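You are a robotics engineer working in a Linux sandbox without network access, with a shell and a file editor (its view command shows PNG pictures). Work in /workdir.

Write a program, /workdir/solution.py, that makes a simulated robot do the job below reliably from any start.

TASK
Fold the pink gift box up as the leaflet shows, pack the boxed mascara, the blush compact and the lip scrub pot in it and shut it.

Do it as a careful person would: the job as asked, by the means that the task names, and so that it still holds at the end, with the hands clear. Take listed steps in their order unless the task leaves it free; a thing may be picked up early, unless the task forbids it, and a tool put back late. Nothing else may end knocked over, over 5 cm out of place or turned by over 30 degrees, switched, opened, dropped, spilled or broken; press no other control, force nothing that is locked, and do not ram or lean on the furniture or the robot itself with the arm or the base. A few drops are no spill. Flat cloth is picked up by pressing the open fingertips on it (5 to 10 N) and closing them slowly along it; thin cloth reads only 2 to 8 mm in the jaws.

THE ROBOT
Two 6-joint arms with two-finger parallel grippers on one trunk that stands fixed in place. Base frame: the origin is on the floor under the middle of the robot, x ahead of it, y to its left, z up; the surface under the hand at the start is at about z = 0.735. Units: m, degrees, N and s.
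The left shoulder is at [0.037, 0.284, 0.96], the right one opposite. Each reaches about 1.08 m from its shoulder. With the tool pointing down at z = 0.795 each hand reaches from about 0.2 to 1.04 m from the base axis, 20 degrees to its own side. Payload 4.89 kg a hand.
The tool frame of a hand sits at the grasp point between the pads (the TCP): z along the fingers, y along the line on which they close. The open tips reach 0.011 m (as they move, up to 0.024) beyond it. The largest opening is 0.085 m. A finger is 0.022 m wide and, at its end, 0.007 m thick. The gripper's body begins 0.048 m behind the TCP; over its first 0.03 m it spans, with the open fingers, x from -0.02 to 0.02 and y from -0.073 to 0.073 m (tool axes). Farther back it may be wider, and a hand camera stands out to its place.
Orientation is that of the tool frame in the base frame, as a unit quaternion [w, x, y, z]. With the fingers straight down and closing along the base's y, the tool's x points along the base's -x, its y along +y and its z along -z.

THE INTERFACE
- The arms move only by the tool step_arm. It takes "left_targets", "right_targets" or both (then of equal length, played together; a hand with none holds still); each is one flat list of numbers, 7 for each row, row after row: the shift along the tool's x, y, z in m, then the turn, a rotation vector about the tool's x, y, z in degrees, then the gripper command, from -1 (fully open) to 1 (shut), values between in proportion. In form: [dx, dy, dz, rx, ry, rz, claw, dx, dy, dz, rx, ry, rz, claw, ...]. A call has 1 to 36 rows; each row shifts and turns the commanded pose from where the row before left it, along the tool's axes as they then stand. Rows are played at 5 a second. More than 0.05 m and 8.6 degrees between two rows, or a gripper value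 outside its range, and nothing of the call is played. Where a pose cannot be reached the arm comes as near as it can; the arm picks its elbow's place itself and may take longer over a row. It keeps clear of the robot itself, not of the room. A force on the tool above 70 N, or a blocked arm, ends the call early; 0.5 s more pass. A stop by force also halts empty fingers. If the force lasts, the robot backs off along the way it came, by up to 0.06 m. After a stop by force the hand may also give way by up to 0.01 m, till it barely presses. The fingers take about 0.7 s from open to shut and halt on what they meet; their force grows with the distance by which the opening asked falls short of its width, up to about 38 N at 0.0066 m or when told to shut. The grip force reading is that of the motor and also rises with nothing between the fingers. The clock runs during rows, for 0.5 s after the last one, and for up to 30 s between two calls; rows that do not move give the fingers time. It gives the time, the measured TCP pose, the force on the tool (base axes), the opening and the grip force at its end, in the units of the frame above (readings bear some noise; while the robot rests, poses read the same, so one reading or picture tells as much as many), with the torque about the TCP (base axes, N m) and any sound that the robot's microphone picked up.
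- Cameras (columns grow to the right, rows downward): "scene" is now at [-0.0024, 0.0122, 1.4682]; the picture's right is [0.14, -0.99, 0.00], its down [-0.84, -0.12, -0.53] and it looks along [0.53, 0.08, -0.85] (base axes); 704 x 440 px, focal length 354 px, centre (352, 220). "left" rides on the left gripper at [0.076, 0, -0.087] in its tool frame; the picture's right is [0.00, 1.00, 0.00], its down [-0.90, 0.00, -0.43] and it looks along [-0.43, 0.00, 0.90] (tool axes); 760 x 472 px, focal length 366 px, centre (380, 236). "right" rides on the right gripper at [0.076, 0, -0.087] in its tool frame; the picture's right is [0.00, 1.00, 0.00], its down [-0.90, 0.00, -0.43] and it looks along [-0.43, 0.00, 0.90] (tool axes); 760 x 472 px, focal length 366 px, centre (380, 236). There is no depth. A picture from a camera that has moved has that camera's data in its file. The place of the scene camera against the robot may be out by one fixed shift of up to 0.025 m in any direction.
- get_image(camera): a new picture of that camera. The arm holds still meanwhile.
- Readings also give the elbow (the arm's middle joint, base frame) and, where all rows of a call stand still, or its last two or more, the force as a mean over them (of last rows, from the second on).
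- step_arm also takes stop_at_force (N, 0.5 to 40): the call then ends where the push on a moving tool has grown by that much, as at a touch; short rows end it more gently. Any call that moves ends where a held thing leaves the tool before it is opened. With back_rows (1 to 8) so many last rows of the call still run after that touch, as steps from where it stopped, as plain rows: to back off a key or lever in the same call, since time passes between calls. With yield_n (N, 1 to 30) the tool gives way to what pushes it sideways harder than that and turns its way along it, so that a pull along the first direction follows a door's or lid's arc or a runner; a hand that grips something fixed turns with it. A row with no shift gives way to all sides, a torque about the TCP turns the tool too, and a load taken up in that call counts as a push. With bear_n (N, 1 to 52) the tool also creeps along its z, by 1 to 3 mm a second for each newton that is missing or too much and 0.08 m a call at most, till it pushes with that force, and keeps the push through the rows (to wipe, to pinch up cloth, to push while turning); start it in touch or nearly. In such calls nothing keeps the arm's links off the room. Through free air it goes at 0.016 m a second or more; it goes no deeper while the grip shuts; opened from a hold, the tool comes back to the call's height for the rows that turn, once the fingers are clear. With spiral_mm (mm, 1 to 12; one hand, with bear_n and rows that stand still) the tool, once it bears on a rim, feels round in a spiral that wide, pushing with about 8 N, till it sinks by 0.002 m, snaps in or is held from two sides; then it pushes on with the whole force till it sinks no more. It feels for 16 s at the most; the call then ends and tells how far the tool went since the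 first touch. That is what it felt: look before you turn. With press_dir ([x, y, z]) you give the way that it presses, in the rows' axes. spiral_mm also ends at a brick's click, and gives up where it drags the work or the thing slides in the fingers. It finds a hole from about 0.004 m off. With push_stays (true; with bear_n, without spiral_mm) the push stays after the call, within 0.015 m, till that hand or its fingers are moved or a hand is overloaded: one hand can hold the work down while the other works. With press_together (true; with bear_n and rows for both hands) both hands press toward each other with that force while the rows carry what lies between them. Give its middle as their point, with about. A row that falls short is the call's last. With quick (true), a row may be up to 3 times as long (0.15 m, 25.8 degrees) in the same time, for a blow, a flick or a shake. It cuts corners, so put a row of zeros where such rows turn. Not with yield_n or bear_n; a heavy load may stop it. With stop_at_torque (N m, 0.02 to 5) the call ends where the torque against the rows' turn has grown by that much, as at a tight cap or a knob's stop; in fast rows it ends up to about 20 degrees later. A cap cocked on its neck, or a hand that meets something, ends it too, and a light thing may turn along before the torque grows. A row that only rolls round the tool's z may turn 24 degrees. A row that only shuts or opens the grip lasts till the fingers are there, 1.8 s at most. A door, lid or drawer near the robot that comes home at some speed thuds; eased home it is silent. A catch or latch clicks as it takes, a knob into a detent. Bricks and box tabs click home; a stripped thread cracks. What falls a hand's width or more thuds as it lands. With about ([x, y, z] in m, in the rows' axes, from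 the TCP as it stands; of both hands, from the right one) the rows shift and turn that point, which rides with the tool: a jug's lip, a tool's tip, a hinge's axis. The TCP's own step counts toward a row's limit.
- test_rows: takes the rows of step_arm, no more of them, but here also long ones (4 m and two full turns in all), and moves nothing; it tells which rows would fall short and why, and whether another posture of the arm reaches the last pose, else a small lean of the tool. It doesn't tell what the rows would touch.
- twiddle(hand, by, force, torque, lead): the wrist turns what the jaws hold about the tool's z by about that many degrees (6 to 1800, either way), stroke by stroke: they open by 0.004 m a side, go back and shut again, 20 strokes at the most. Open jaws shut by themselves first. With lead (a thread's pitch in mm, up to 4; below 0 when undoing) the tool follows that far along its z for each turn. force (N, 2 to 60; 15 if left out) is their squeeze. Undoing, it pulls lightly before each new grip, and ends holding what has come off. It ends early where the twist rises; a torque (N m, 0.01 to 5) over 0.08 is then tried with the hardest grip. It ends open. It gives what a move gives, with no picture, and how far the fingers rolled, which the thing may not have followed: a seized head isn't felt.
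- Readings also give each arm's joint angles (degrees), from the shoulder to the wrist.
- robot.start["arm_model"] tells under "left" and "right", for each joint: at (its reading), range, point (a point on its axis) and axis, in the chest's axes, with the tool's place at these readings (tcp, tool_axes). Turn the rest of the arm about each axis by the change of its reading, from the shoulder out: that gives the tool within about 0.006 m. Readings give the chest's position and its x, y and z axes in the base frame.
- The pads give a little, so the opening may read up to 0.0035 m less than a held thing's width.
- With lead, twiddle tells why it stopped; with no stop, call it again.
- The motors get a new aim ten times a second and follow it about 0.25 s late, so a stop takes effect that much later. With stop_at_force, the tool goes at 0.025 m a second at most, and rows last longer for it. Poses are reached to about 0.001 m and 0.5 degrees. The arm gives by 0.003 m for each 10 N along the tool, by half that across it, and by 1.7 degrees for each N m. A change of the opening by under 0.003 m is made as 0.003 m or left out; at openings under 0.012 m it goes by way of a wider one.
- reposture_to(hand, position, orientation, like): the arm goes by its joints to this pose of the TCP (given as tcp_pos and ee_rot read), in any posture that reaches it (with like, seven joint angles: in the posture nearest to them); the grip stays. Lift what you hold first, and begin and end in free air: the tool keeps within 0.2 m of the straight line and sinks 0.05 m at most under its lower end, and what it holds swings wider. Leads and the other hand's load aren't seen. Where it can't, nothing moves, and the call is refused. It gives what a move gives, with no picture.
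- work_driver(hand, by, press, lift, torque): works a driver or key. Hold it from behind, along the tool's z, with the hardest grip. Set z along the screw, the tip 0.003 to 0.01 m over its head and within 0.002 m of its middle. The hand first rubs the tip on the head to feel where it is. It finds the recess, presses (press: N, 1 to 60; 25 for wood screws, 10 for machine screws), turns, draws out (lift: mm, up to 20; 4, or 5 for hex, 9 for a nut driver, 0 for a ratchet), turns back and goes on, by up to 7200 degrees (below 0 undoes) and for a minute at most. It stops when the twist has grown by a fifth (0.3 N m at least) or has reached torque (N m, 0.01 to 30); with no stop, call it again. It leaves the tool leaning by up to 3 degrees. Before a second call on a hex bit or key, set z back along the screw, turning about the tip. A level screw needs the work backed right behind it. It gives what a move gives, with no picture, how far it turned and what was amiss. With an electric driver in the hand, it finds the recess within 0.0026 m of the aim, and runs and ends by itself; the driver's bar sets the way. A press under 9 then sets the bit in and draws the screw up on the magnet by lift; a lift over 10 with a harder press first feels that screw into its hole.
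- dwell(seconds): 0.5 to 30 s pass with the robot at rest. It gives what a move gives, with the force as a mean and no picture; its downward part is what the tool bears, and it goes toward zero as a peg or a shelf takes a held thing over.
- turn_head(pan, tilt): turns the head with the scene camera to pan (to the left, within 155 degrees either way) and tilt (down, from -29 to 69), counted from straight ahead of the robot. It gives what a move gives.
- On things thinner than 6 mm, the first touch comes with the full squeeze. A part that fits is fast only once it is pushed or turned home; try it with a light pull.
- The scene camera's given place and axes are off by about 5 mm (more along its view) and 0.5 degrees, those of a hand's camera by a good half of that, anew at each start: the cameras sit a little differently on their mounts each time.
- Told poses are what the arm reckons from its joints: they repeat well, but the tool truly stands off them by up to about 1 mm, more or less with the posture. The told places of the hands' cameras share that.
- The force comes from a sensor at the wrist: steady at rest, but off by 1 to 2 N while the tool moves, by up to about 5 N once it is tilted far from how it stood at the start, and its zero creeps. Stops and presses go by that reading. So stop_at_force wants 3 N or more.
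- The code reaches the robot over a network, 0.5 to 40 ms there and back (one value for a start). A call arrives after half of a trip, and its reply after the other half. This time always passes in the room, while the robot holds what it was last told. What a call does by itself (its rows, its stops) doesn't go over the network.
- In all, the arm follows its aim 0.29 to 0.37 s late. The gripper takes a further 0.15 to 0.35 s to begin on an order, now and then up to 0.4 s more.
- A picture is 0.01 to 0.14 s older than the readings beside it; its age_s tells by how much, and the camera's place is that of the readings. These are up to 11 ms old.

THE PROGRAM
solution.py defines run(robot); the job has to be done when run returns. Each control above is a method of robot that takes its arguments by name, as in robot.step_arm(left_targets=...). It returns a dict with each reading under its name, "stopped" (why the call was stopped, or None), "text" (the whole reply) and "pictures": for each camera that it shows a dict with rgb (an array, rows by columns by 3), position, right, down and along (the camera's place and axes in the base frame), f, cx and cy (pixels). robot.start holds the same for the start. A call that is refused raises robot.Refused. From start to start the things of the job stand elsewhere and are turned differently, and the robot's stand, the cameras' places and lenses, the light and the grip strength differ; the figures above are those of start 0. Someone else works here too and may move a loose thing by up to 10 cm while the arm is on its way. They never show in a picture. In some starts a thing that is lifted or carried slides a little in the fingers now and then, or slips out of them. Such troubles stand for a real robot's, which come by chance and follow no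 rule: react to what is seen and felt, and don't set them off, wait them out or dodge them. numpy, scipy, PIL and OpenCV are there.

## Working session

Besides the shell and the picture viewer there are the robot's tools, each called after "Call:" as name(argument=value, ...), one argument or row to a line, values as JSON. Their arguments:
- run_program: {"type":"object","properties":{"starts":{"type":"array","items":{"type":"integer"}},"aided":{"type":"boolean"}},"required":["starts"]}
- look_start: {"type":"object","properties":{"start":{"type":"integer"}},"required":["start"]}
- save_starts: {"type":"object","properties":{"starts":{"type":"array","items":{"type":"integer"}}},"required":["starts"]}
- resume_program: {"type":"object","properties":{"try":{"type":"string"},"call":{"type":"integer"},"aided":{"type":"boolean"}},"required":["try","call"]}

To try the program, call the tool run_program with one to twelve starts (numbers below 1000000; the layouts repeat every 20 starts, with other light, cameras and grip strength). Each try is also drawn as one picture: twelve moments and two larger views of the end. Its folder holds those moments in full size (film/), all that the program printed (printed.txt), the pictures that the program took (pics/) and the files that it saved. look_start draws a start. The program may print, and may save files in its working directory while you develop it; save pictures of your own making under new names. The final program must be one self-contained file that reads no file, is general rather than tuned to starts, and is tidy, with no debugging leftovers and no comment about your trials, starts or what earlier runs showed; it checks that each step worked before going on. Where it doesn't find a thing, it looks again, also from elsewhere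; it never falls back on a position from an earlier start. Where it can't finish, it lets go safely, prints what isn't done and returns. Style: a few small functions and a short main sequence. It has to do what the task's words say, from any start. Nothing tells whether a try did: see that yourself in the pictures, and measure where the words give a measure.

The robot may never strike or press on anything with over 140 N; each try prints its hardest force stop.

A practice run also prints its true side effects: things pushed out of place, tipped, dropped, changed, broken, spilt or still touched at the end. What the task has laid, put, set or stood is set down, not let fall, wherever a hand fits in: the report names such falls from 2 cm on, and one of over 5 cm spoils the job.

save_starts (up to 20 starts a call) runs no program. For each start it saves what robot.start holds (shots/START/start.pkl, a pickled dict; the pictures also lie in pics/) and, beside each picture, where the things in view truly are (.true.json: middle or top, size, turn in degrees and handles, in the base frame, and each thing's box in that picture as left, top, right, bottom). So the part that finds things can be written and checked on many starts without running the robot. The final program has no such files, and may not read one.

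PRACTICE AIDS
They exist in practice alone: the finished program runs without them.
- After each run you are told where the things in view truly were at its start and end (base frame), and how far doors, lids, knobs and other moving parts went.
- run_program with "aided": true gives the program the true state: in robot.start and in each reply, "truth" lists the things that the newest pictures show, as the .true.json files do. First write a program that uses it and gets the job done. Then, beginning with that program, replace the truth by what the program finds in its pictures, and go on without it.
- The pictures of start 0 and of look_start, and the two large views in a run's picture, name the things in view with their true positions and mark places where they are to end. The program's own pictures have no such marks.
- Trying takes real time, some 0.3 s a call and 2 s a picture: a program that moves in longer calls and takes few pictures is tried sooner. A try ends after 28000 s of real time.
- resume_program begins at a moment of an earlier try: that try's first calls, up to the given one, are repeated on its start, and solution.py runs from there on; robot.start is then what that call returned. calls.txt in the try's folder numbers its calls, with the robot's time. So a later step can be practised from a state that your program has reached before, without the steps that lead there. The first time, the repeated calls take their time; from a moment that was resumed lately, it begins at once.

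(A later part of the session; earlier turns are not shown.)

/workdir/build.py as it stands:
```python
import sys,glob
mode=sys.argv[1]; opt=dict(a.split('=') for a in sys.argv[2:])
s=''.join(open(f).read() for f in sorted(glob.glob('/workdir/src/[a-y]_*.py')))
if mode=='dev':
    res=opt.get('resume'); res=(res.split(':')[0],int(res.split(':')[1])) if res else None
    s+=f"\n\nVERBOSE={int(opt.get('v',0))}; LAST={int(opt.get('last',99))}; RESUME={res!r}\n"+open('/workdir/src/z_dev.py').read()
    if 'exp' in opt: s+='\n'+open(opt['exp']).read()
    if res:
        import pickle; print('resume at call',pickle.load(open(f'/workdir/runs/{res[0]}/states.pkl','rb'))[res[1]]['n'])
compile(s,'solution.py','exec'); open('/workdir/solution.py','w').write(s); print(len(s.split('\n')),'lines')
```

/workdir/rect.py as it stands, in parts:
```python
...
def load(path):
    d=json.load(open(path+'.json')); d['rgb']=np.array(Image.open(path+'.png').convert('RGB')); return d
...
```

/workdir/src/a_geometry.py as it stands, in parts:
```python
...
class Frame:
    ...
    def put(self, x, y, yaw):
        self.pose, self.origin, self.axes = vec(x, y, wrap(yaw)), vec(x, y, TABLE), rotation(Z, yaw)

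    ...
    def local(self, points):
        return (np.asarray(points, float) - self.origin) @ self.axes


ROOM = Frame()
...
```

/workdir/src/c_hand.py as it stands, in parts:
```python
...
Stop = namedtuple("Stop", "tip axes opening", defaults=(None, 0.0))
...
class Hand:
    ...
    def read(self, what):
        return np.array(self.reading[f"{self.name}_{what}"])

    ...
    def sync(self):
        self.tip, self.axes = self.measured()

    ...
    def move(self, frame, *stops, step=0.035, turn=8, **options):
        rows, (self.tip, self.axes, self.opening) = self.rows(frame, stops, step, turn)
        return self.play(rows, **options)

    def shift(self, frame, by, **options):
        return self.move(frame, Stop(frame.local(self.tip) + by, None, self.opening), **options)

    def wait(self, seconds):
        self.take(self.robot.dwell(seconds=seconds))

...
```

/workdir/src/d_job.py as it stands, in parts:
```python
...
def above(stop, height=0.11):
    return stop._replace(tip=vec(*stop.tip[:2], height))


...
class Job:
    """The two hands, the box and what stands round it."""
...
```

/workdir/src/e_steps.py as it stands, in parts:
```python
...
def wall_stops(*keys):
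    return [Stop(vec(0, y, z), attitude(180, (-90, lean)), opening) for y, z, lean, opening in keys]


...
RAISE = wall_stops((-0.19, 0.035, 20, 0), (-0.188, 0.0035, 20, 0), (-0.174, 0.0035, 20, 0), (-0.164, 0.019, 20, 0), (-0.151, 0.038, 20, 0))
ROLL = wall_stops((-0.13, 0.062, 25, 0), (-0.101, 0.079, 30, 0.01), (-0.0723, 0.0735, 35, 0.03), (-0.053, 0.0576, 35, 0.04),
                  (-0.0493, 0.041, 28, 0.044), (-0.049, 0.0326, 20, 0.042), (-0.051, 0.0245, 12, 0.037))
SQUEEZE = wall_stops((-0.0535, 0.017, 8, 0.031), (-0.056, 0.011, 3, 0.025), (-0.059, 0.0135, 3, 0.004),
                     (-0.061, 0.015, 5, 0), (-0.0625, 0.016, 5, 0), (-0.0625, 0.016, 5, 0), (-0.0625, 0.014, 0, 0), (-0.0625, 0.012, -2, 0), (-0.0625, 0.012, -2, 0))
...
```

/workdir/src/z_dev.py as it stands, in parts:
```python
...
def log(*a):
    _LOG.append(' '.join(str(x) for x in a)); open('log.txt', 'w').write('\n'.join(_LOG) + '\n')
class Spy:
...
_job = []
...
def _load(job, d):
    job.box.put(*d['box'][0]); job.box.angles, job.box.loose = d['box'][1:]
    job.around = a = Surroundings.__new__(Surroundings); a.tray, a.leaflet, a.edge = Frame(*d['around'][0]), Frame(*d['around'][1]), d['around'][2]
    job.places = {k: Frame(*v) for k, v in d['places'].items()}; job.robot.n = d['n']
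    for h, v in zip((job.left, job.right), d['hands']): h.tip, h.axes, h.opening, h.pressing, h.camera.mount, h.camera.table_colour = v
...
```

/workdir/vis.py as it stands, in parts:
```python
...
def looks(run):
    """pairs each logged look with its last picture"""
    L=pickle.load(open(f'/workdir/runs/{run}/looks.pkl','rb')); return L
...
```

```bash
cd /workdir; cat lg.py; python lg.py 059_start9 0 500 | cut -c1-200 | head -60
```

```text
import sys,re
# lg.py run from to [v]  : compact log
d=sys.argv[1]; a=int(sys.argv[2]); b=int(sys.argv[3]); v=len(sys.argv)>4
n=0
for l in open(f'/workdir/runs/{d}/log.txt'):
    m=re.search(r'#(\d+)',l)
    if m: n=int(m.group(1))
    if not a<=n<=b: continue
    if l.startswith('      #') and not v: continue
    if v and (' wait ' in l): continue
    l=l.strip()
    if ' look ' in l:
        l=re.sub(r' (\w+)=(-?\d+)/(-?\d+)',lambda m: m.group(0) if abs(int(m.group(2))-int(m.group(3)))>4 else '',l)
    l=re.sub(r'\[ +','[',l); l=re.sub(r' +',' ',l); l=re.sub(r' w0.0 g3\d\.\d','',l); l=l.replace('; the commanded pose is now the measured one','')
    print(l[:230])
== 0 finding the box #0 0s real 0s
tray [0.42 -0.206 75. ] leaflet [0.729 0.094 0. ] edge 0.196 [0.461 0.258 150.359] err(0.7,2.1,-0.2) [0.001 0.001 -0.006 -0.071 0.106 0.154] [-0.002 -0.002 0.003 0.085 0.007 -0.023]
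== 1 turning the blank #46 70s real 89s
#48 slide [0.461 0.258 150.359] -> [0.42 0.26 150.359] tests 2 [[-0.11, -0.1], [0.1, 0.17]]
#64 110s look r (0.421,0.260,150.1) a=0.98/332 err(0.2,2.2,-0.1)
#66 slide [0.421 0.26 150.127] -> [0.421 0.26 124.127] tests 4 [[0.11, -0.1], [-0.1, 0.17]]
#82 143s look r (0.424,0.261,124.6) a=0.98/286 err(-0.1,2.5,-0.1)
#84 slide [0.424 0.261 124.597] -> [0.424 0.261 98.597] tests 6 [[0.11, -0.1], [-0.1, 0.17]]
#100 176s look r (0.444,0.252,107.8) a=0.99/284 err(-0.6,2.0,-0.2)
#102 slide [0.444 0.252 107.804] -> [0.42 0.26 107.804] tests 8 [[0.11, -0.1], [-0.1, 0.17]]
#118 206s look r (0.444,0.253,108.0) a=0.99/284 err(-0.7,1.8,-0.2)
#120 slide [0.444 0.253 108.012] -> [0.42 0.26 108.012] tests 10 [[0.11, -0.1], [-0.1, 0.17]]
#136 237s look r (0.444,0.254,108.2) a=0.99/285 err(-0.5,1.9,-0.2)
#138 slide [0.444 0.254 108.191] -> [0.42 0.26 108.191] tests 12 [[0.11, -0.1], [-0.1, 0.17]]
#154 267s look r (0.444,0.255,108.1) a=0.99/285 err(-0.7,1.7,-0.1)
#156 slide [0.444 0.255 108.099] -> [0.42 0.26 108.099] tests 14 [[0.11, -0.1], [-0.1, 0.17]]
#172 297s look r (0.443,0.255,108.1) a=0.97/281 err(-1.0,1.7,-0.2)
#174 slide [0.443 0.255 108.06 ] -> [0.42 0.26 108.06] tests 16 [[0.11, -0.1], [-0.1, 0.17]]
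#190 327s look r (0.443,0.256,107.9) a=0.97/283 err(-1.0,1.7,-0.1)
#192 slide [0.443 0.256 107.852] -> [0.42 0.26 107.852] tests 18 [[0.11, -0.1], [-0.1, 0.17]]
#208 357s look r (0.443,0.257,107.6) a=0.98/282 err(-0.6,1.8,-0.1)
#210 slide [0.443 0.257 107.609] -> [0.42 0.26 107.609] tests 20 [[0.11, -0.1], [-0.1, 0.17]]
#226 387s look r (0.444,0.258,107.6) a=1.00/283 err(-0.5,2.0,-0.2)
#228 slide [0.444 0.258 107.614] -> [0.42 0.26 107.614] tests 22 [[0.11, -0.1], [-0.1, 0.17]]
#244 418s look r (0.443,0.258,107.5) a=0.97/281 err(-0.9,1.6,-0.3)
#246 slide [0.443 0.258 107.46 ] -> [0.42 0.26 107.46] tests 24 [[0.11, -0.1], [-0.1, 0.17]]
#262 448s look r (0.444,0.258,107.5) a=1.00/283 err(-0.5,2.0,-0.1)
#264 slide [0.444 0.258 107.471] -> [0.42 0.26 107.471] tests 26 [[0.11, -0.1], [-0.1, 0.17]]
#280 478s look r (0.444,0.259,107.6) a=0.99/281 err(-0.7,2.0,-0.3)
#282 slide [0.444 0.259 107.556] -> [0.42 0.26 107.556] tests 28 [[0.11, -0.1], [-0.1, 0.17]]
#298 508s look r (0.443,0.259,107.5) a=0.98/283 err(-1.1,1.8,-0.1)
#300 slide [0.443 0.259 107.535] -> [0.42 0.26 107.535] tests 30 [[0.11, -0.1], [-0.1, 0.17]]
#316 538s look r (0.444,0.260,107.5) a=0.99/281 err(-0.7,2.0,-0.3)
#318 slide [0.444 0.26 107.504] -> [0.42 0.26 107.504] tests 32 [[0.11, -0.1], [-0.1, 0.17]]
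#334 568s look r (0.444,0.260,107.6) a=0.98/285 err(-0.5,1.9,-0.3)
#336 slide [0.444 0.26 107.6 ] -> [0.42 0.26 107.6 ] tests 34 [[0.11, -0.1], [-0.1, 0.17]]
#352 599s look r (0.444,0.261,107.7) a=1.00/283 err(-0.5,1.7,-0.2)
#354 slide [0.444 0.261 107.659] -> [0.42 0.26 107.659] tests 36 [[0.11, -0.1], [-0.1, 0.17]]
#370 629s look r (0.444,0.261,107.7) a=1.00/280 err(-0.7,1.8,-0.1)
#372 slide [0.444 0.261 107.733] -> [0.42 0.26 107.733] tests 38 [[0.11, -0.1], [-0.1, 0.17]]
#388 659s look r (0.444,0.261,107.5) a=0.98/281 err(-0.8,1.8,-0.3)
#390 slide [0.444 0.261 107.456] -> [0.42 0.26 107.456] tests 40 [[0.11, -0.1], [-0.1, 0.17]]
#406 690s look r (0.444,0.261,107.4) a=0.99/279 err(-0.8,2.2,-0.2)
Traceback (most recent call last):
File "solution.py", line 1298, in run
try: STEPS[k][1](job)
~~~~~~~~~~~^^^^^
File "solution.py", line 779, in turn_blank
raise Trouble("the blank could not be turned")
<run_path>.Trouble: the blank could not be turned
every row is in reach
== end #406 690s real 917s err(-0.8,2.2,-0.2)
```

```bash
cd /workdir; python lg.py 059_start16 590 800 | cut -c1-220 | head -60; echo; python lg.py 059_start17 540 800 | cut -c1-220 | head -50
```

```text
#592 951s look r (0.443,0.222,0.4) a=0.82/351 err(-2.2,-2.6,0.3) LW=92/99
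#595 item boxed mascara None [0.442, 0.26, 0.748]
#610 item lip scrub pot [0.498 -0.056 0. ] [0.498, -0.051, 0.749]
#613 994s look r (0.443,0.222,0.3) a=0.83/340 err(-1.9,-2.4,0.3) LW=92/99
#616 item boxed mascara None [0.442, 0.26, 0.748]
#616 item blush compact None [0.419, 0.21, 0.748]
#631 item blush compact [0.418 0.206 0. ] [0.419, 0.21, 0.748]
== 9 shutting the lid #631 1029s real 1561s
#634 1038s look r (0.444,0.224,0.0) a=0.89/187 err(-1.3,-0.3,0.0) BW=35/42 LW=92 LID=4 RW=101
#660 1096s look r lid (0.445,0.227,0.1) a=0.65/177 err(-0.6,4.6,-0.0) BW=93/87 LID=65/92 RW=95/101
#663 1102s look r (0.445,0.222,-0.1) a=0.85/212 err(-1.4,-0.3,-0.2) BW=87 LBE=94 RBE=90 RW=95/101
#689 1160s look r lid (0.446,0.227,0.1) a=0.66/167 err(-0.8,5.4,-0.1) BW=94/87 LID=65/92 RW=95/100
#692 1165s look r (0.446,0.221,0.1) a=0.88/220 err(-1.4,-0.4,-0.1) BW=87 LBE=94 RBE=90 RW=95/100
#718 1223s look r lid (0.447,0.225,0.2) a=0.67/191 err(-0.4,4.7,0.1) BW=93/87 LID=66/92 RW=95/100
#721 1228s look r (0.446,0.220,-0.0) a=0.87/212 err(-1.1,-0.3,-0.2) BW=87 LBE=94 RBE=90 RW=95/100
#747 1287s look r lid (0.447,0.225,0.3) a=0.70/175 err(-0.5,5.6,0.1) BW=94/87 LID=64/92 RW=95/100
Traceback (most recent call last):
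File "solution.py", line 1298, in run
try: STEPS[k][1](job)
~~~~~~~~~~~^^^^^
File "solution.py", line 1194, in shut
until(job, "shutting the lid", lambda: angles["back wall"] + angles["lid"] > 170, lambda: close_lid(job))
~~~~~^^^^^^^^^^^^^^^^^^^^^^^^^^^^^^^^^^^^^^^^^^^^^^^^^^^^^^^^^^^^^^^^^^^^^^^^^^^^^^^^^^^^^^^^^^^^^^^^^^^^
File "solution.py", line 805, in until
raise Trouble(f"{what} did not work")
<run_path>.Trouble: shutting the lid did not work
every row is in reach
== end #747 1287s real 1997s err(-0.5,5.6,0.1) BW=94/87 FL=85/88 LBE=94/90 LW=95/98 LID=64/92 RBE=90/89 RW=95/100

#548 929s look r back wall (0.431,0.201,0.3) a=0.82/353 err(-1.9,-2.3,0.5) FL=75/83
== 8 packing #548 929s real 1429s
#551 932s look r (0.431,0.201,-0.1) a=0.77/351 err(-2.0,-2.3,0.1) FL=76/83
#569 item blush compact None [0.392, -0.126, 0.748]
#569 item lip scrub pot None [0.314, -0.136, 0.749]
#572 976s look r (0.431,0.201,-0.0) a=0.84/369 err(-1.5,-2.0,0.2) FL=75/83
#575 item boxed mascara None [0.431, 0.239, 0.748]
#575 item lip scrub pot [0.32 -0.134 0. ] [0.314, -0.136, 0.749]
#586 999s look r (0.431,0.201,-0.0) a=0.78/381 err(-1.8,-2.1,0.2) FL=75/83
#589 item boxed mascara None [0.431, 0.239, 0.748]
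#589 item lip scrub pot [0.318 -0.136 0. ] [0.314, -0.136, 0.749]
#600 1024s look r (0.431,0.201,-0.0) a=0.83/358 err(-1.6,-2.2,0.2) FL=76/83
#603 item boxed mascara None [0.431, 0.239, 0.748]
#603 item lip scrub pot None [0.314, -0.136, 0.749]
#614 1048s look r (0.431,0.201,-0.1) a=0.80/353 err(-1.8,-2.2,0.2) FL=75/83
#617 item boxed mascara None [0.431, 0.239, 0.748]
#617 item lip scrub pot [0.32 -0.134 0. ] [0.314, -0.136, 0.749]
#628 1071s look r (0.431,0.201,-0.1) a=0.80/355 err(-1.8,-2.3,0.2) FL=76/83
#631 item boxed mascara None [0.431, 0.239, 0.748]
#631 item lip scrub pot [0.32 -0.134 0. ] [0.314, -0.136, 0.749]
Traceback (most recent call last):
File "solution.py", line 1298, in run
try: STEPS[k][1](job)
~~~~~~~~~~~^^^^^
File "solution.py", line 1162, in pack
until(job, f"packing the {item.name}", lambda: is_packed(job.box, item, locate(job, item)), attempt, 5)
~~~~~^^^^^^^^^^^^^^^^^^^^^^^^^^^^^^^^^^^^^^^^^^^^^^^^^^^^^^^^^^^^^^^^^^^^^^^^^^^^^^^^^^^^^^^^^^^^^^^^^^
File "solution.py", line 805, in until
raise Trouble(f"{what} did not work")
<run_path>.Trouble: packing the blush compact did not work
every row is in reach
== end #639 1090s real 1625s err(-1.7,-2.3,0.2) BW=41/44 FL=76/83 LBE=90 LW=98/97 LID=4/1 RBE=89 RW=97/98
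```

```bash
cd /workdir; python lg.py 059_start9 83 119 v | cut -c1-160; echo; python lg.py 059_start17 574 585 v | cut -c1-160; echo;  python lg.py 059_start0 545 640 v | grep -v " look " | cut -c1-140 | head -60
```

```text
#84 slide [0.424 0.261 124.597] -> [0.424 0.261 98.597] tests 6 [[0.11, -0.1], [-0.1, 0.17]]
#85 r move [-99.8 168.2 109.6] F[0.9 0. -0.6] w0.0 g18.6
#86 l move [111.6 -96.3 110. ] F[-0.2 1.1 0.5] w0.0 g21.1
#87 l move [110.5 -96.3 12.3] F[-0.7 1.8 0.4] w0.0 g20.7
#88 l press [111.1 -96.1 7.2] F[-0.7 2.5 9.5] w0.0 g15.7
#89 r move [-100. 168.2 11.8] F[0.6 -0.2 -0.2] w0.0 g18.7
#90 r press [-100.2 168.3 7. ] F[0.8 2.2 9.8] w0.0 g15.9
#92 l move [106.2 -101.1 25.9] F[-1.7 0.5 0.1] w0.0 g20.9
#93 l move [106.2 -100.9 110.3] F[-1.4 0.2 -0.1] w0.0 g21.3
#94 r move [-91.8 173.2 26.4] F[-0. -0.1 -0.9] w0.0 g18.4
#95 r move [-91.9 173. 109.9] F[-0.2 -0.7 -0.9] w0.0 g19.3
#96 l move [106.4 -100.9 160.8] F[-1.6 0.2 0.3] w0.0 g20.8
#97 l move [316.4 -53.4 240. ] F[0.1 -0.1 -0.5] w0.0 g21.1
#98 r move [0.4 29.1 240.5] F[0.2 0.6 0.1] w0.0 g19.2
#100 176s look r (0.444,0.252,107.8) a=0.99/284 err(-0.6,2.0,-0.2)
#102 slide [0.444 0.252 107.804] -> [0.42 0.26 107.804] tests 8 [[0.11, -0.1], [-0.1, 0.17]]
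#103 r move [-100.8 168. 109.7] F[0.5 -0.1 -0.5] w0.0 g18.6
#104 l move [111.7 -95.8 110. ] F[-0.9 0.9 0.1] w0.0 g20.6
#105 l move [111.8 -95.4 11.5] F[-1.4 1.3 0.2] w0.0 g20.9
#106 l press [112.1 -95.6 7.1] F[-1. 2.7 9.5] w0.0 g16.5
#107 r move [-100.7 168.3 11.5] F[0.8 -0.2 0. ] w0.0 g19.1
#108 r press [-101.2 168.5 7.1] F[-0.2 0.9 9.9] w0.0 g16.3
#110 r move [-98.1 173.2 25.6] F[0.6 0.2 -1.4] w0.0 g19.0
#111 r move [-97.8 172.8 110.4] F[-0. 0.5 -0.9] w0.0 g19.4
#112 l move [114.4 -90.5 23.3] F[-1. 1.1 0.4] w0.0 g20.7
#113 l move [115. -91. 110.] F[-1.6 1.2 -0.1] w0.0 g20.9
#114 l move [115. -90.5 159.9] F[-1.3 0.5 0.2] w0.0 g20.8
#115 l move [302.3 -108.1 239.7] F[-0.5 0.2 -0.2] w0.0 g21.3
#116 r move [0.5 29.7 240.5] F[0.8 0.4 -0.5] w0.0 g18.6
#118 206s look r (0.444,0.253,108.0) a=0.99/284 err(-0.7,1.8,-0.2)

#575 item boxed mascara None [0.431, 0.239, 0.748]
#575 item lip scrub pot [0.32 -0.134 0. ] [0.314, -0.136, 0.749]
#578 r move [-40.8 -330. 40.1] F[0.8 -1.1 -0.1] w0.0675 g0.1
#579 r move [-40.1 -330.1 11.5] F[0.1 -0.8 -0.6] w0.0675 g0.0
#580 r move [-40.1 -329.9 11.1] F[0.3 -1.3 -0.5] w0.0536 g4.5
#581 r move [-39.9 -329.8 11.5] F[0.5 -0.4 -0.3] w0.0612 g0.1
#582 r move [-40.6 -330.1 51.8] F[0.6 -0.6 -1.2] w0.0612 g0.1
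#583 r move [-40.8 -330.3 150.8] F[0.3 -0.7 -1.4] w0.0612 g0.0
#584 r move [20. 39. 219.8] F[1. -0.6 -0.7] w0.0 g15.2

#547 r move [19.2 -372.2 40.1] F[0.9 1.5 -0.4] w0.068 g0.0
#548 r move [19.4 -372.1 11.2] F[0.6 0.8 -0.1] w0.068 g0.0
#549 r move [19. -372.2 11.6] F[1.6 1.1 -1.2] w0.0513 g0.0
#550 r move [19. -372.3 11.5] F[2. 1.3 -0.9] w0.0612 g0.1
#551 r move [19. -372.3 51. ] F[1.1 0.9 -0.5] w0.0612 g0.1
#552 r move [19.5 -372.3 150.3] F[1.5 0.6 -0.8] w0.0612 g0.1
#553 r move [20.8 39.9 219.5] F[1.2 0.7 -1. ]
#556 r move [39.6 -372.5 200.5] F[1.4 1.9 -0.5]
#558 item boxed mascara None [0.461, 0.26, 0.748]
#561 r move [57.9 -321.3 39.8] F[1.9 1. -0.7] w0.0684 g0.1
#562 r move [58.4 -321.3 11.2] F[0.9 0.8 -0.1] w0.0684 g0.1
#563 r move [58.1 -321.1 10.8] F[1. 1.3 -0.2] w0.0539 g16.8
#564 r move [57.6 -321.5 84.8] F[1.6 1. -1.3] w0.0539 g16.8
#565 r move [-26.1 -12.7 84.7] F[0.9 0.1 -1.2] w0.0537 g18.4
#566 r move [-26.1 -12.5 32. ] F[1.2 0.9 -0.4] w0.0537 g18.3
#567 r move [-26. -11.8 9.9] F[1.4 1.6 -0.3] w0.0537 g18.9
#568 r move [-26. -12. 9.8] F[2. 1.5 0.6] w0.0612 g0.0
#569 r move [-26.3 -12.6 50.1] F[1.7 1.5 -0.3] w0.0612 g0.0
#570 r move [-26.3 -12.4 150. ] F[2.2 1.5 -1.1] w0.0612 g0.1
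#571 r move [-5.6 -13.1 200.4] F[1. 0.8 -0.8]
#573 item lip scrub pot None [0.447, -0.221, 0.749]
#574 r move [20.5 39.3 219.9] F[1.3 1.5 -0.7]
#577 r move [4.1 -441.8 199.2] F[0.7 1.2 -0.5]
#579 item boxed mascara None [0.461, 0.26, 0.748]
#579 item blush compact None [0.434, 0.208, 0.748]
#582 r move [-12.8 -440. 40.1] F[1.3 1.3 0.3] w0.0557 g0.0
#583 r move [-12.6 -440.1 11.5] F[0.9 1. 0.1] w0.0557 g0.1
#584 r move [-12.7 -440.2 10.8] F[1.2 1.9 0.8] w0.0407 g17.0
#585 r move [-12.8 -440.3 85.3] F[1.3 1.2 -0.8] w0.0407 g17.3
#586 r move [39.7 -10.9 83.6] F[0.9 1.3 -0.5] w0.0407 g17.2
#587 r move [40.1 -10.6 30.5] F[0.9 0.8 -1.6] w0.0407 g17.5
#588 r move [40.6 -10.8 8.9] F[2. 1.2 0.6] w0.0407 g17.4
#589 r move [40.3 -10.7 8.9] F[1.6 0.8 0.2] w0.0484 g0.2
#590 r move [40. -11. 48.8] F[1.8 0.9 -0.8] w0.0484 g0.1
#591 r move [40. -11.2 149.8] F[1. 1.2 -0.4] w0.0484 g0.0
#592 r move [57.6 -10.8 200.4] F[1.7 0.7 -0.9]
== 9 shutting the lid #594 1038s real 1666s
#595 r move [0.1 -66.3 129.9] F[1.6 1.4 0.7]
#598 r move [-0. -65.4 61.7] F[1.1 0.6 -0.2]
#599 r press [-0. -64.4 51.5] F[-2.4 -1.6 25. ] w0.0 g27.6
#600 l move [1. 270.2 218.7] F[1.1 0.2 -0.4]
#601 l move [-0.3 199.6 83.6] F[0.7 0.3 -0.4]
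#602 l move [-1. -9.5 114.5] F[0.7 0.8 1.7] w0.0 g28.3 LID=50
#603 l move [-0.9 -13.9 108.7] F[-0.7 3.7 3.1] LID=54 FL=86
#604 l move [-0.7 -18.3 102.2] F[0.4 2.8 2.1] BW=90 LID=59 FL=97
#605 l move [-0.6 -22.6 94.7] F[1.7 2.6 2.1] LID=64 FL=104
#606 l move [-1. -26.5 87.2] F[1.1 1.3 1.6] LID=70 FL=107
#607 l move [-1.1 -28.5 81.5] F[1.9 1.2 2.1] LID=73
#608 l move [-1. -30.3 75.1] F[1.4 1.8 2.1] LID=77 FL=109
#609 l move [-1.1 -31.2 70.2] F[0.5 1.7 3.5] LID=80 FL=112
#610 r move [0.3 -65.3 51.9] F[2.3 -0.3 6.8] w0.0 g28.0
#611 r move [-1.3 -79.9 31.7] F[1.6 1.4 0.6] FL=96
#612 l press [-1. -31.7 56.3] F[1. -0.5 1.2] LID=90 FL=90
#613 l press [-0.2 -42.4 49.2] F[1.3 3.5 6. ] LID=93 FL=88
#615 l move [-0.9 -43.8 58.7] F[0.9 -0.2 -0.4]
#616 r move [-0.9 -109.3 61.7] F[0.4 1.2 -0.4]
#617 l move [-0.9 -4.2 118.9] F[0.5 -0.2 -0.3] BW=87
#618 l move [-0.7 -3.4 160.6] F[0.5 -0.2 -0.1] w0.0 g29.9
#619 l move [-31.1 319.8 239.9] F[0.5 -0.8 -0.2]
#620 r move [-0.8 -109.5 196.8] F[0.3 1.5 0.4]
```

View /workdir/runs/059_start9/film.png

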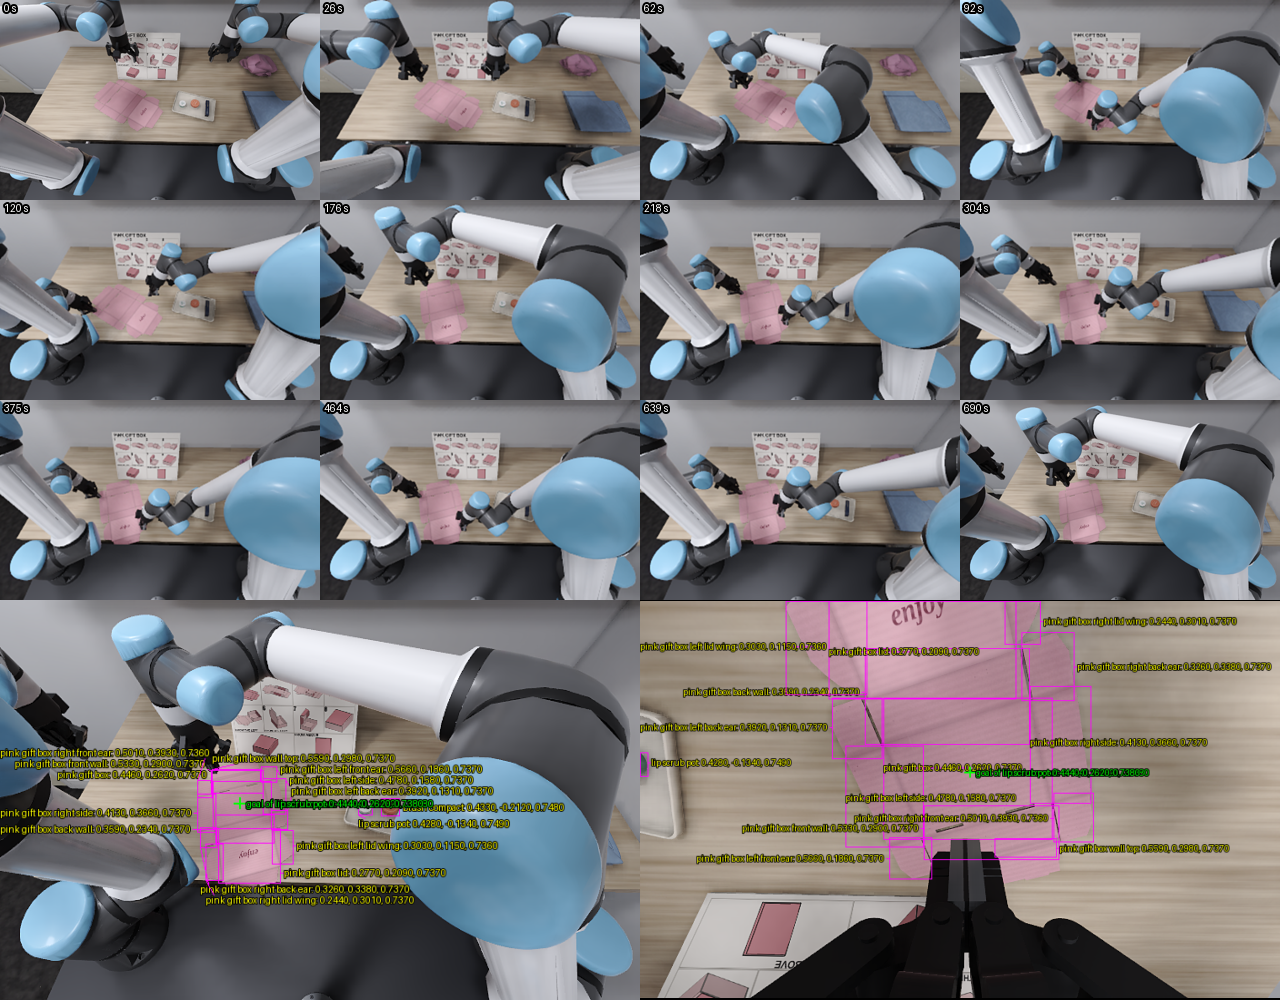

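```bash
cd /workdir; python lg.py 059_start17 552 640 v | grep -E "move" | grep -v "w0.0 \|g0\.[01]$" | cut -c1-120; ls runs/059_start9/film runs/059_start9/pics | head -40; python lg.py 059_start8 225 352 v | cut -c1-170 | head -70
```

```text
#559 r move [32.1 -355.5 11.5] F[1. -0.8 -0.4] w0.0199 g20.8
#560 r move [32.8 -355.4 86. ] F[0.7 -1.2 -1.6] w0.0199 g20.5
#561 r move [-1.3 37.6 85.2] F[0.5 -1.1 -0.8] w0.0199 g20.8
#562 r move [-1.2 37.7 32.1] F[1.2 -0.7 -0.2] w0.0199 g20.4
#563 r move [-1. 38.4 10. ] F[0.5 -0.4 0.9] w0.0199 g20.8
#580 r move [-40.1 -329.9 11.1] F[0.3 -1.3 -0.5] w0.0536 g4.5
#594 r move [-38.3 -330.2 11.3] F[0.5 -0.6 -0.7] w0.0539 g4.2
#608 r move [-39.4 -332.7 11. ] F[1.1 -0.5 -0.6] w0.0536 g5.2
#622 r move [-38.2 -334.6 10.9] F[0.5 0.4 -1. ] w0.0539 g4.7
#636 r move [-35.3 -337.7 11.5] F[0.7 -0.7 0.1] w0.0536 g2.9
runs/059_start9/film:
00_0s.png
01_26s.png
02_62s.png
03_92s.png
04_120s.png
05_176s.png
06_218s.png
07_304s.png
08_375s.png
09_464s.png
10_639s.png
11_690s.png

runs/059_start9/pics:
000_left.json
000_left.png
000_right.json
000_right.png
000_scene.json
000_scene.png
006_right.json
006_right.png
011_right.json
011_right.png
016_left.json
016_left.png
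022_left.json
022_left.png
026_left.json
026_left.png
030_left.json
030_left.png
033_left.json
033_left.png
037_left.json
037_left.png
042_right.json
042_right.png
046_right.json
#225 r move [-113.2 -19.5 37. ] F[1.2 0.1 0.7]
#226 r move [-96.2 -19.8 37.2] F[0.2 0.2 0.2] w0.0 g29.1 LS=90
#227 r move [-113.1 -19.7 36.7] F[1.3 0.4 -0.2]
#228 r move [-112.5 -20.2 110.7] F[1.1 -0.2 0. ]
#229 r move [9.3 -109.5 160.7] F[0.4 -0.2 -0.7]
#231 425s look r (0.481,0.233,-2.7) a=0.92/422 err(-0.3,2.1,-0.1)
#233 r move [0.2 -183. 7.6] F[1. -0.3 -0.1]
#234 r move [-0.3 -183.7 0.9] F[0.6 0.1 0. ]
#235 r move [0.2 -179.2 0.7] F[0.6 -1.5 1.6]
#236 r press [0.7 -176.7 0.7] F[0.6 -10. 3.7]
#237 r press [0.5 -175.2 10.2] F[1.3 -11.5 0.1] WT=5 IW=5
#238 r press [0.7 -171.5 20.9] F[0.7 -13.3 1.9] WT=11 IW=11
#239 r press [0.5 -165. 31.2] F[1.3 -10.9 3.1] WT=15 IW=22
#240 r press [0.4 -156.4 39.6] F[0.4 -9.2 5.3] IW=37
#241 r move [-0. -178.1 38.3] F[0.7 0.7 -0.7] WT=2 IW=14
#242 r move [0.8 -178.6 110.1] F[0.7 0. -0.8]
#243 r move [9.9 -110. 159.9] F[0.3 -0.1 -0.6]
#245 445s look r inner wall (0.481,0.234,-2.8) a=0.93/384 err(-0.2,2.2,0.0) IW=10 WT=7
#246 r move [10.2 -110.1 159.8] F[0.6 -0.4 0. ]
#248 448s look r (0.481,0.234,-2.8) a=0.94/423 err(-0.2,1.8,0.0) IW=12 WT=6
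#250 r move [-0.1 -190.5 35.4] F[1.1 0.5 0.1]
#251 r move [-0.2 -188.6 4.1] F[1.2 0.1 0.3]
#252 r move [0. -177.9 4.2] F[-1. -11.1 2.2]
#253 r move [0.4 -168.5 22.1] F[-0.5 -13.9 7.8] WT=9 IW=32
#254 r move [0.6 -153. 39. ] F[0.1 -4.4 2.2] FW=4 WT=16 IW=45
#255 r move [-0. -131.1 62. ] F[1.7 -1.9 -0.7] FW=24
#256 r move [-0.2 -101.9 79.5] F[1.1 -1.2 -0.7] w0.0099 g0.1 FW=52 WT=13 IW=39
#257 r move [-0.1 -73.6 74. ] F[2. -1.2 1.5] w0.0299 g0.1 FW=76 IW=41
#258 r move [-0.2 -53.4 58.6] F[0.9 -2. 3. ] w0.0409 g0.7 FW=90 WT=18 IW=49
#259 r move [0. -49.5 42.6] F[1.2 -1.7 4. ] w0.0441 g0.7 WT=35 IW=62
#260 r move [-0.2 -49.4 34.5] F[0.6 -0.7 4.5] w0.0415 g1.3 WT=40 IW=74
#261 ! stopped in row 5 (right hand): the held thing left the tool
#261 r move [-0.3 -51.2 26.2] F[2.4 0.3 1.5] w0.0371 g1.8 IW=92
#262 r move [-0.4 -51. 25.4] F[-0. -1.6 4.7] w0.0377 g2.1
#263 ! stopped in row 2 (right hand): the held thing left the tool
#263 r move [-0.4 -54.2 18.1] F[2.1 -0.2 -0.5] w0.0316 g2.3 FW=88 WT=34 IW=112
#264 r move [-0.4 -54.2 18.1] F[-0.6 -2.5 1.6] w0.0316 g1.8
#265 r move [-0. -57.1 13.6] F[1.2 -6.1 6.9] w0.0241 g5.2 FW=90 IW=122
#266 r move [0.2 -62.7 12.9] F[2.1 -11.8 2.9] w0.0128 g20.6 WT=48 IW=125
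#267 r move [0.1 -64. 12.9] F[3.9 -4.1 0. ] w0.0099 g38.7 WT=56 IW=122
#268 r move [0. -64. 12.9] F[4.4 -0.4 -0.2] w0.0099 g39.1
#269 r move [0. -64. 12.9] F[4.7 -0.5 0.2] w0.0099 g38.9
#270 r move [-0.2 -64.4 13.6] F[2.2 -5.5 -0.3] w0.0093 g39.1 WT=60 IW=120
#271 r move [-0.1 -64.3 13.6] F[-0.1 -9. 4. ] w0.0093 g38.7
#272 r move [-0.1 -64.3 13.3] F[-0.7 -8.4 3.4] w0.0093 g38.9
#273 r move [0.3 -62.1 12. ] F[-0.4 1.7 0.7] w0.0357 g0.4 FW=89 WT=49 IW=109
#274 r move [0.2 -62.2 109.8] F[0.2 0.2 -1. ] w0.0351 g0.0 FW=52 WT=32 IW=70
#275 r move [10.2 -109.5 160.4] F[0.4 0.4 -0.6] w0.0 g28.8
#277 496s look r front wall (0.481,0.234,-2.9) a=0.71/325 err(-0.4,1.3,0.0) IW=101/70 WT=78/32
#278 r move [10.3 -109.9 160.4] F[0.3 1. -0.3] w0.0 g29.1
#280 500s look r (0.481,0.234,-3.0) a=0.96/262 err(-0.4,1.3,-0.1) IW=51/70 WT=53/32
#282 r move [-0. -129.6 61.8] F[0.9 0.9 0.5] w0.0 g29.3
#283 r move [-0.6 -101. 79.3] F[1.5 0.6 0.1] w0.0099 g0.0
#284 r move [0. -72.2 74.2] F[1.2 0.8 -0.3] w0.0307 g0.1
#285 r move [0.3 -53.2 60.2] F[1.4 -1.5 5.4] w0.0397 g0.4 RS=92 RFE=104 LFE=94 FW=67 WT=40 IW=81
#286 r move [0.7 -49.6 43.2] F[2.7 -0.6 4.9] w0.0473 g0.6 RFE=94 LFE=89
#287 r move [0.9 -48.5 34.6] F[2. -1.1 4.8] w0.0455 g0.8 FW=66
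#288 r move [0.9 -49.4 27.3] F[0.6 -0.2 4.9] w0.0403 g2.3 RFE=91
#289 r move [0.7 -48.9 25.6] F[1.2 6.6 15.2] w0.036 g6.8 RFE=88 WT=34 IW=88
#290 r move [0.9 -50.1 23.6] F[0.3 8.9 23.9] w0.0351 g16.8 WT=31 IW=91
#291 r move [0.9 -50.4 23.4] F[2.9 17.5 17. ] w0.0351 g17.1
#292 r move [1. -51.8 25. ] F[2.4 17.2 16.6] w0.0339 g13.4 FW=63
#293 r move [1. -54.9 25.5] F[1.9 14.7 17.2] w0.0336 g17.5 FW=59
#294 r move [1. -55.2 25.6] F[1.9 13.8 17.6] w0.0336 g17.1
#295 r move [1.1 -57.5 23.7] F[-1.1 7.2 18. ] w0.0339 g18.8
#296 r move [1. -58.6 20.6] F[1.1 4.6 17.1] w0.0357 g17.9
#297 r move [1. -58.7 20.6] F[0.9 4.4 17.4] w0.0357 g18.3
#298 r move [1. -61. 17.] F[1.5 -1.3 10.2] w0.0409 g2.7 RS=90 FW=54 WT=36 IW=86
#299 r move [-0.1 -61.7 110.1] F[0.8 0.1 -0.7] w0.0348 g0.0 RS=88 FW=50 WT=32 IW=70
#300 r move [9.8 -109.6 160. ] F[1. 0.2 -0.3]
```

```bash
cd /workdir; cat > fw.py <<'E'
import sys,re
for d in sys.argv[1:]:
    L=open(f'/workdir/runs/{d}/log.txt').read().split('\n')
    i=[k for k,l in enumerate(L) if l.startswith('== 4')]
    if not i: continue
    j=[k for k,l in enumerate(L) if l.startswith('== ') and k>i[0]][0]
    L=L[i[0]:j]; k=[n for n,l in enumerate(L) if re.search(r'r move \[ *-?[\d.]+ +-1(89|90|91)\.\d* +3[456]',l)]
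    print(d,len(k))
    if not k: continue
    st={}; out=[]
    for n,l in enumerate(L):
        for a,b in re.findall(r' (FW|WT|IW)=(-?\d+)(?![/\d])',l if l.startswith('      #') else ''): st[a]=b
        if n>=k[0] and ' r move' in l and len(out)<19:
            p=re.search(r'\[(.*?)\] F\[(.*?)\]',l); P=[float(x) for x in p.group(1).split()]; F=[float(x) for x in p.group(2).split()]
            out.append(f"{P[1]:.0f},{P[2]:.0f}[{F[1]:.0f},{F[2]:.0f}]{st.get('FW',0)}/{st.get('WT',0)}/{st.get('IW',0)}")
    print('  '+' '.join(out))
E
python fw.py 059_start8 059_start16 059_start17 059_start0 058_start3 058_start7 058_start8 058_start15 058_start17 058_start0; grep -h "look r  (" runs/059_start{16,17,0}/log.txt | grep " IW=" | grep -v "FW=" | cut -c1-100
```

```text
059_start8 1
  -190,35[0,0]0/2/14 -189,4[0,0]0/2/14 -178,4[-11,2]0/2/14 -168,22[-14,8]0/9/32 -153,39[-4,2]4/16/45 -131,62[-2,-1]24/16/45 -102,80[-1,-1]52/13/39 -74,74[-1,2]76/13/41 -53,59[-2,3]90/18/49 -50,43[-2,4]90/35/62 -49,34[-1,4]90/40/74 -51,26[0,2]90/40/92 -51,25[-2,5]90/40/92 -54,18[-0,-0]88/34/112 -54,18[-2,2]88/34/112 -57,14[-6,7]90/34/122 -63,13[-12,3]90/48/125 -64,13[-4,0]90/56/122 -64,13[-0,-0]90/56/122
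059_start16 1
  -190,35[0,1]0/5/11 -188,3[0,1]0/5/11 -175,4[-4,0]0/5/11 -167,20[-10,4]0/14/25 -152,38[-6,2]5/22/35 -131,61[-2,-1]25/22/35 -102,78[-2,-0]54/19/27 -72,73[-2,1]82/17/25 -54,59[-3,4]91/30/34 -50,42[-2,4]91/64/34 -49,34[-0,3]91/80/32 -51,26[-0,4]91/97/32 -52,19[2,5]91/97/46 -55,12[2,4]91/97/58 -57,13[4,2]89/87/77 -61,14[1,-2]89/72/102 -61,14[3,-3]89/72/105 -61,14[3,-3]89/72/105 -63,14[-1,0]89/72/109
059_start17 1
  -190,35[-2,0]0/5/11 -188,3[-2,0]0/5/11 -176,4[-7,0]0/5/11 -168,20[-13,5]0/14/25 -153,38[-6,1]5/22/35 -130,62[-5,0]26/22/35 -101,79[-4,-1]54/19/28 -73,74[-3,1]81/17/26 -53,58[-6,3]91/28/35 -50,43[-4,3]91/58/35 -49,34[-2,3]91/76/35 -50,25[0,3]91/94/35 -53,19[1,4]91/98/45 -55,12[0,3]91/98/59 -57,12[6,0]89/93/68 -60,14[5,-1]89/80/87 -60,14[6,-1]89/78/91 -60,14[5,-1]89/78/91 -64,14[-4,1]89/70/109
059_start0 1
  -190,36[1,1]0/5/12 -188,4[1,1]0/5/12 -177,5[-12,4]0/5/12 -168,22[-12,8]0/13/28 -152,39[-3,3]5/20/40 -130,62[-1,-0]26/20/38 -101,79[-0,0]54/17/33 -72,74[0,2]80/17/33 -53,58[-2,4]90/25/40 -50,42[-1,4]90/53/40 -49,34[-1,5]90/69/40 -52,27[-2,5]90/86/40 -54,19[1,0]90/97/44 -54,19[-2,6]90/97/44 -57,11[-0,1]89/97/59 -57,11[-2,0]89/97/59 -60,14[-4,1]89/82/84 -64,13[-4,-3]89/70/106 -64,14[-1,-7]89/70/106
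058_start3 1
  -190,35[1,1]0/3/13 -188,4[1,-0]0/3/13 -175,4[-3,0]0/3/13 -167,20[-9,4]0/11/28 -153,38[-4,1]6/18/37 -131,62[-1,-1]25/18/37 -102,79[-1,0]53/15/32 -73,74[-0,1]81/15/29 -53,59[-2,4]91/24/40 -49,42[-0,4]91/54/42 -49,34[1,4]91/71/42 -51,25[1,3]91/89/42 -52,17[3,2]88/97/49 -56,11[2,3]88/97/60 -62,13[-6,2]88/69/109 -62,13[1,-2]88/69/109 -62,13[8,-8]88/69/109 -62,13[8,-8]88/69/109 -62,13[1,-0]88/72/109
058_start7 1
  -190,35[0,-1]0/5/12 -187,3[0,-0]0/5/12 -175,4[-6,0]0/5/12 -167,20[-12,4]0/13/26 -151,38[-4,1]5/21/37 -130,62[-2,-2]26/21/35 -100,79[-1,-2]54/18/29 -72,74[-2,-1]81/16/26 -53,59[-3,2]91/26/36 -49,43[-2,2]91/57/36 -48,34[1,1]91/73/36 -49,26[-0,1]91/92/36 -51,25[1,2]88/95/36 -53,19[2,3]88/97/47 -55,12[2,3]88/97/59 -60,13[-2,2]88/74/97 -62,14[-2,-4]90/70/107 -62,14[1,-4]90/70/107 -62,14[2,-5]90/70/107
058_start8 1
  -190,35[0,0]-0/3/13 -188,3[0,0]-0/3/13 -177,4[-12,3]-0/3/15 -168,22[-13,7]-0/11/31 -152,38[-4,2]4/17/44 -130,61[-2,-0]25/17/44 -101,78[-1,0]53/14/38 -72,73[-1,2]78/14/38 -53,58[-3,4]90/22/47 -50,43[-3,5]90/45/52 -49,33[-3,6]90/60/54 -51,26[-3,6]90/73/57 -54,19[-5,7]90/84/62 -58,11[-10,5]89/93/68 -64,11[-14,2]89/70/109 -64,12[-4,-3]89/70/111 -64,12[-1,-6]89/70/111 -64,12[-1,-5]89/70/111 -64,12[-8,0]89/72/108
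058_start15 1
  -190,35[1,1]0/4/13 -187,4[0,0]0/4/13 -175,4[-5,1]0/4/13 -167,20[-10,5]0/11/28 -152,38[-4,2]4/18/40 -130,61[-2,-1]25/18/40 -101,80[-1,0]54/15/32 -72,74[-1,2]79/15/32 -53,59[-3,4]91/23/40 -49,43[-2,4]91/55/42 -48,34[0,4]91/72/42 -50,26[1,4]91/90/40 -52,19[2,4]91/98/47 -54,12[2,3]91/98/60 -60,14[-6,2]91/73/99 -61,14[1,-2]91/70/108 -61,14[4,-2]91/70/108 -61,14[4,-2]91/70/108 -62,14[-2,0]91/70/108
058_start17 1
  -190,34[-2,-0]0/2/13 -187,2[-2,-0]0/2/13 -176,3[-14,2]0/2/13 -167,20[-16,7]0/10/30 -152,38[-6,1]4/16/44 -130,61[-4,-1]24/16/44 -101,78[-4,-1]53/13/36 -72,73[-4,2]79/13/36 -53,58[-5,2]91/20/45 -49,43[-4,4]91/45/51 -48,34[-3,3]91/61/51 -52,26[-0,3]87/81/51 -51,24[-0,2]87/81/51 -53,17[0,3]87/89/56 -56,11[0,0]89/96/62 -56,11[0,-0]89/96/62 -59,13[0,-2]89/81/85 -61,15[-2,-3]89/71/103 -61,15[2,-4]89/71/103
058_start0 1
  -191,35[-0,1]0/2/14 -189,3[1,1]0/2/14 -178,3[-8,2]0/2/14 -169,20[-11,6]0/8/32 -153,38[-4,2]4/15/45 -131,60[-1,-0]24/15/45 -102,78[-1,0]54/12/38 -73,73[-1,3]78/12/38 -54,58[-1,5]91/18/49 -50,41[-1,5]91/42/57 -50,33[1,4]91/55/59 -51,24[-0,5]91/66/66 -55,18[0,0]91/74/73 -54,18[-2,2]91/74/73 -56,13[-3,5]91/77/79 -64,12[-14,3]91/69/109 -64,13[-4,0]91/69/109 -64,13[-1,0]91/69/109 -64,13[-1,0]91/69/111
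 #344 535s look r  (0.432,0.242,-0.3) a=0.92/415 err(-1.8,-0.5,-0.0) IW=8 LBE=92/92 LFE=89/89 LS=89/
 #304 518s look r  (0.391,0.182,0.4) a=0.94/412 err(-1.9,-0.3,0.1) IW=10 LBE=92/91 LFE=88/89 LS=89/8
 #249 444s look r  (0.453,0.251,-0.3) a=0.91/426 err(0.4,1.4,-0.2) IW=10 LBE=91/90 LFE=89/89 LS=91/9
```

View /workdir/runs/059_start9/film/11_690s.png

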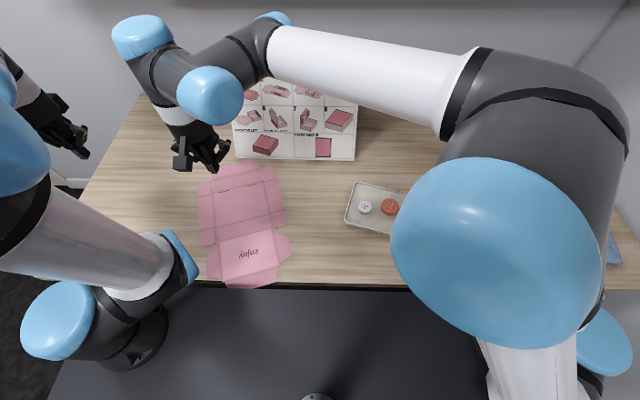

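```bash
cd /workdir
cat > expbase.py <<'E'
def at_call(robot, run, step, call, opening=(0, 0)):
    job = Job(Spy(robot)); _job[:] = [job]
    _load(job, pickle.load(open(f'/workdir/runs/{run}/states.pkl', 'rb'))[step]); job.robot.n = call
    lk = [l for l in pickle.load(open(f'/workdir/runs/{run}/looks.pkl', 'rb')) if l['n'] <= call][-1]
    job.box.put(*lk['after'][0]); job.box.angles.update(lk['after'][1]); job.box.loose = set(lk['before'][2])
    for h, o in zip((job.left, job.right), opening):
        h.opening = o; h.sync(); h.pressing = h.read('contact_force')[2] > 15
    return job
E
cat expbase.py > exp.py; cat >> exp.py <<'E'
def run(robot):
    if robot.start['clock'] > 900:
        job = at_call(robot, '059_start17', 8, 579, (0, 0.068)); h = job.right
        log(h.axes.round(2).tolist())
        g = Stop(ROOM.local(h.tip), None, 0.051)
        h.move(ROOM, g, g, g, g, g)
        for k in range(3): h.wait(1)
        g = g._replace(opening=0.048); h.move(ROOM, g, g, g); h.wait(1)
        h.shift(ROOM, 0.03 * Z, step=0.01); h.wait(1)
        return
    job = at_call(robot, '059_start8', 4, 248); h, box = job.right, job.box
    stops = RAISE + ROLL + SQUEEZE[:6]
    h.move(box, above(stops[0]), stops[0], step=0.02)
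    for stop in stops[1:]:
        for _ in range(3):
            with suppress(Slipped):
                h.move(box, stop, step=0.004, turn=2); break
    for z in (0.014, 0.012, 0.010, 0.008, 0.006, 0.004):
        with suppress(Slipped):
            h.move(box, wall_stops((-0.0625, z, 0, 0))[0], step=0.001)
    log(h.heard)
    o = Stop(box.local(h.tip), None, 0.035)
    with suppress(Slipped): h.move(box, o, o, o)
    h.move(box, above(o), step=0.015)
E
python build.py dev v=1 exp=exp.py
```

```text
1338 lines
```

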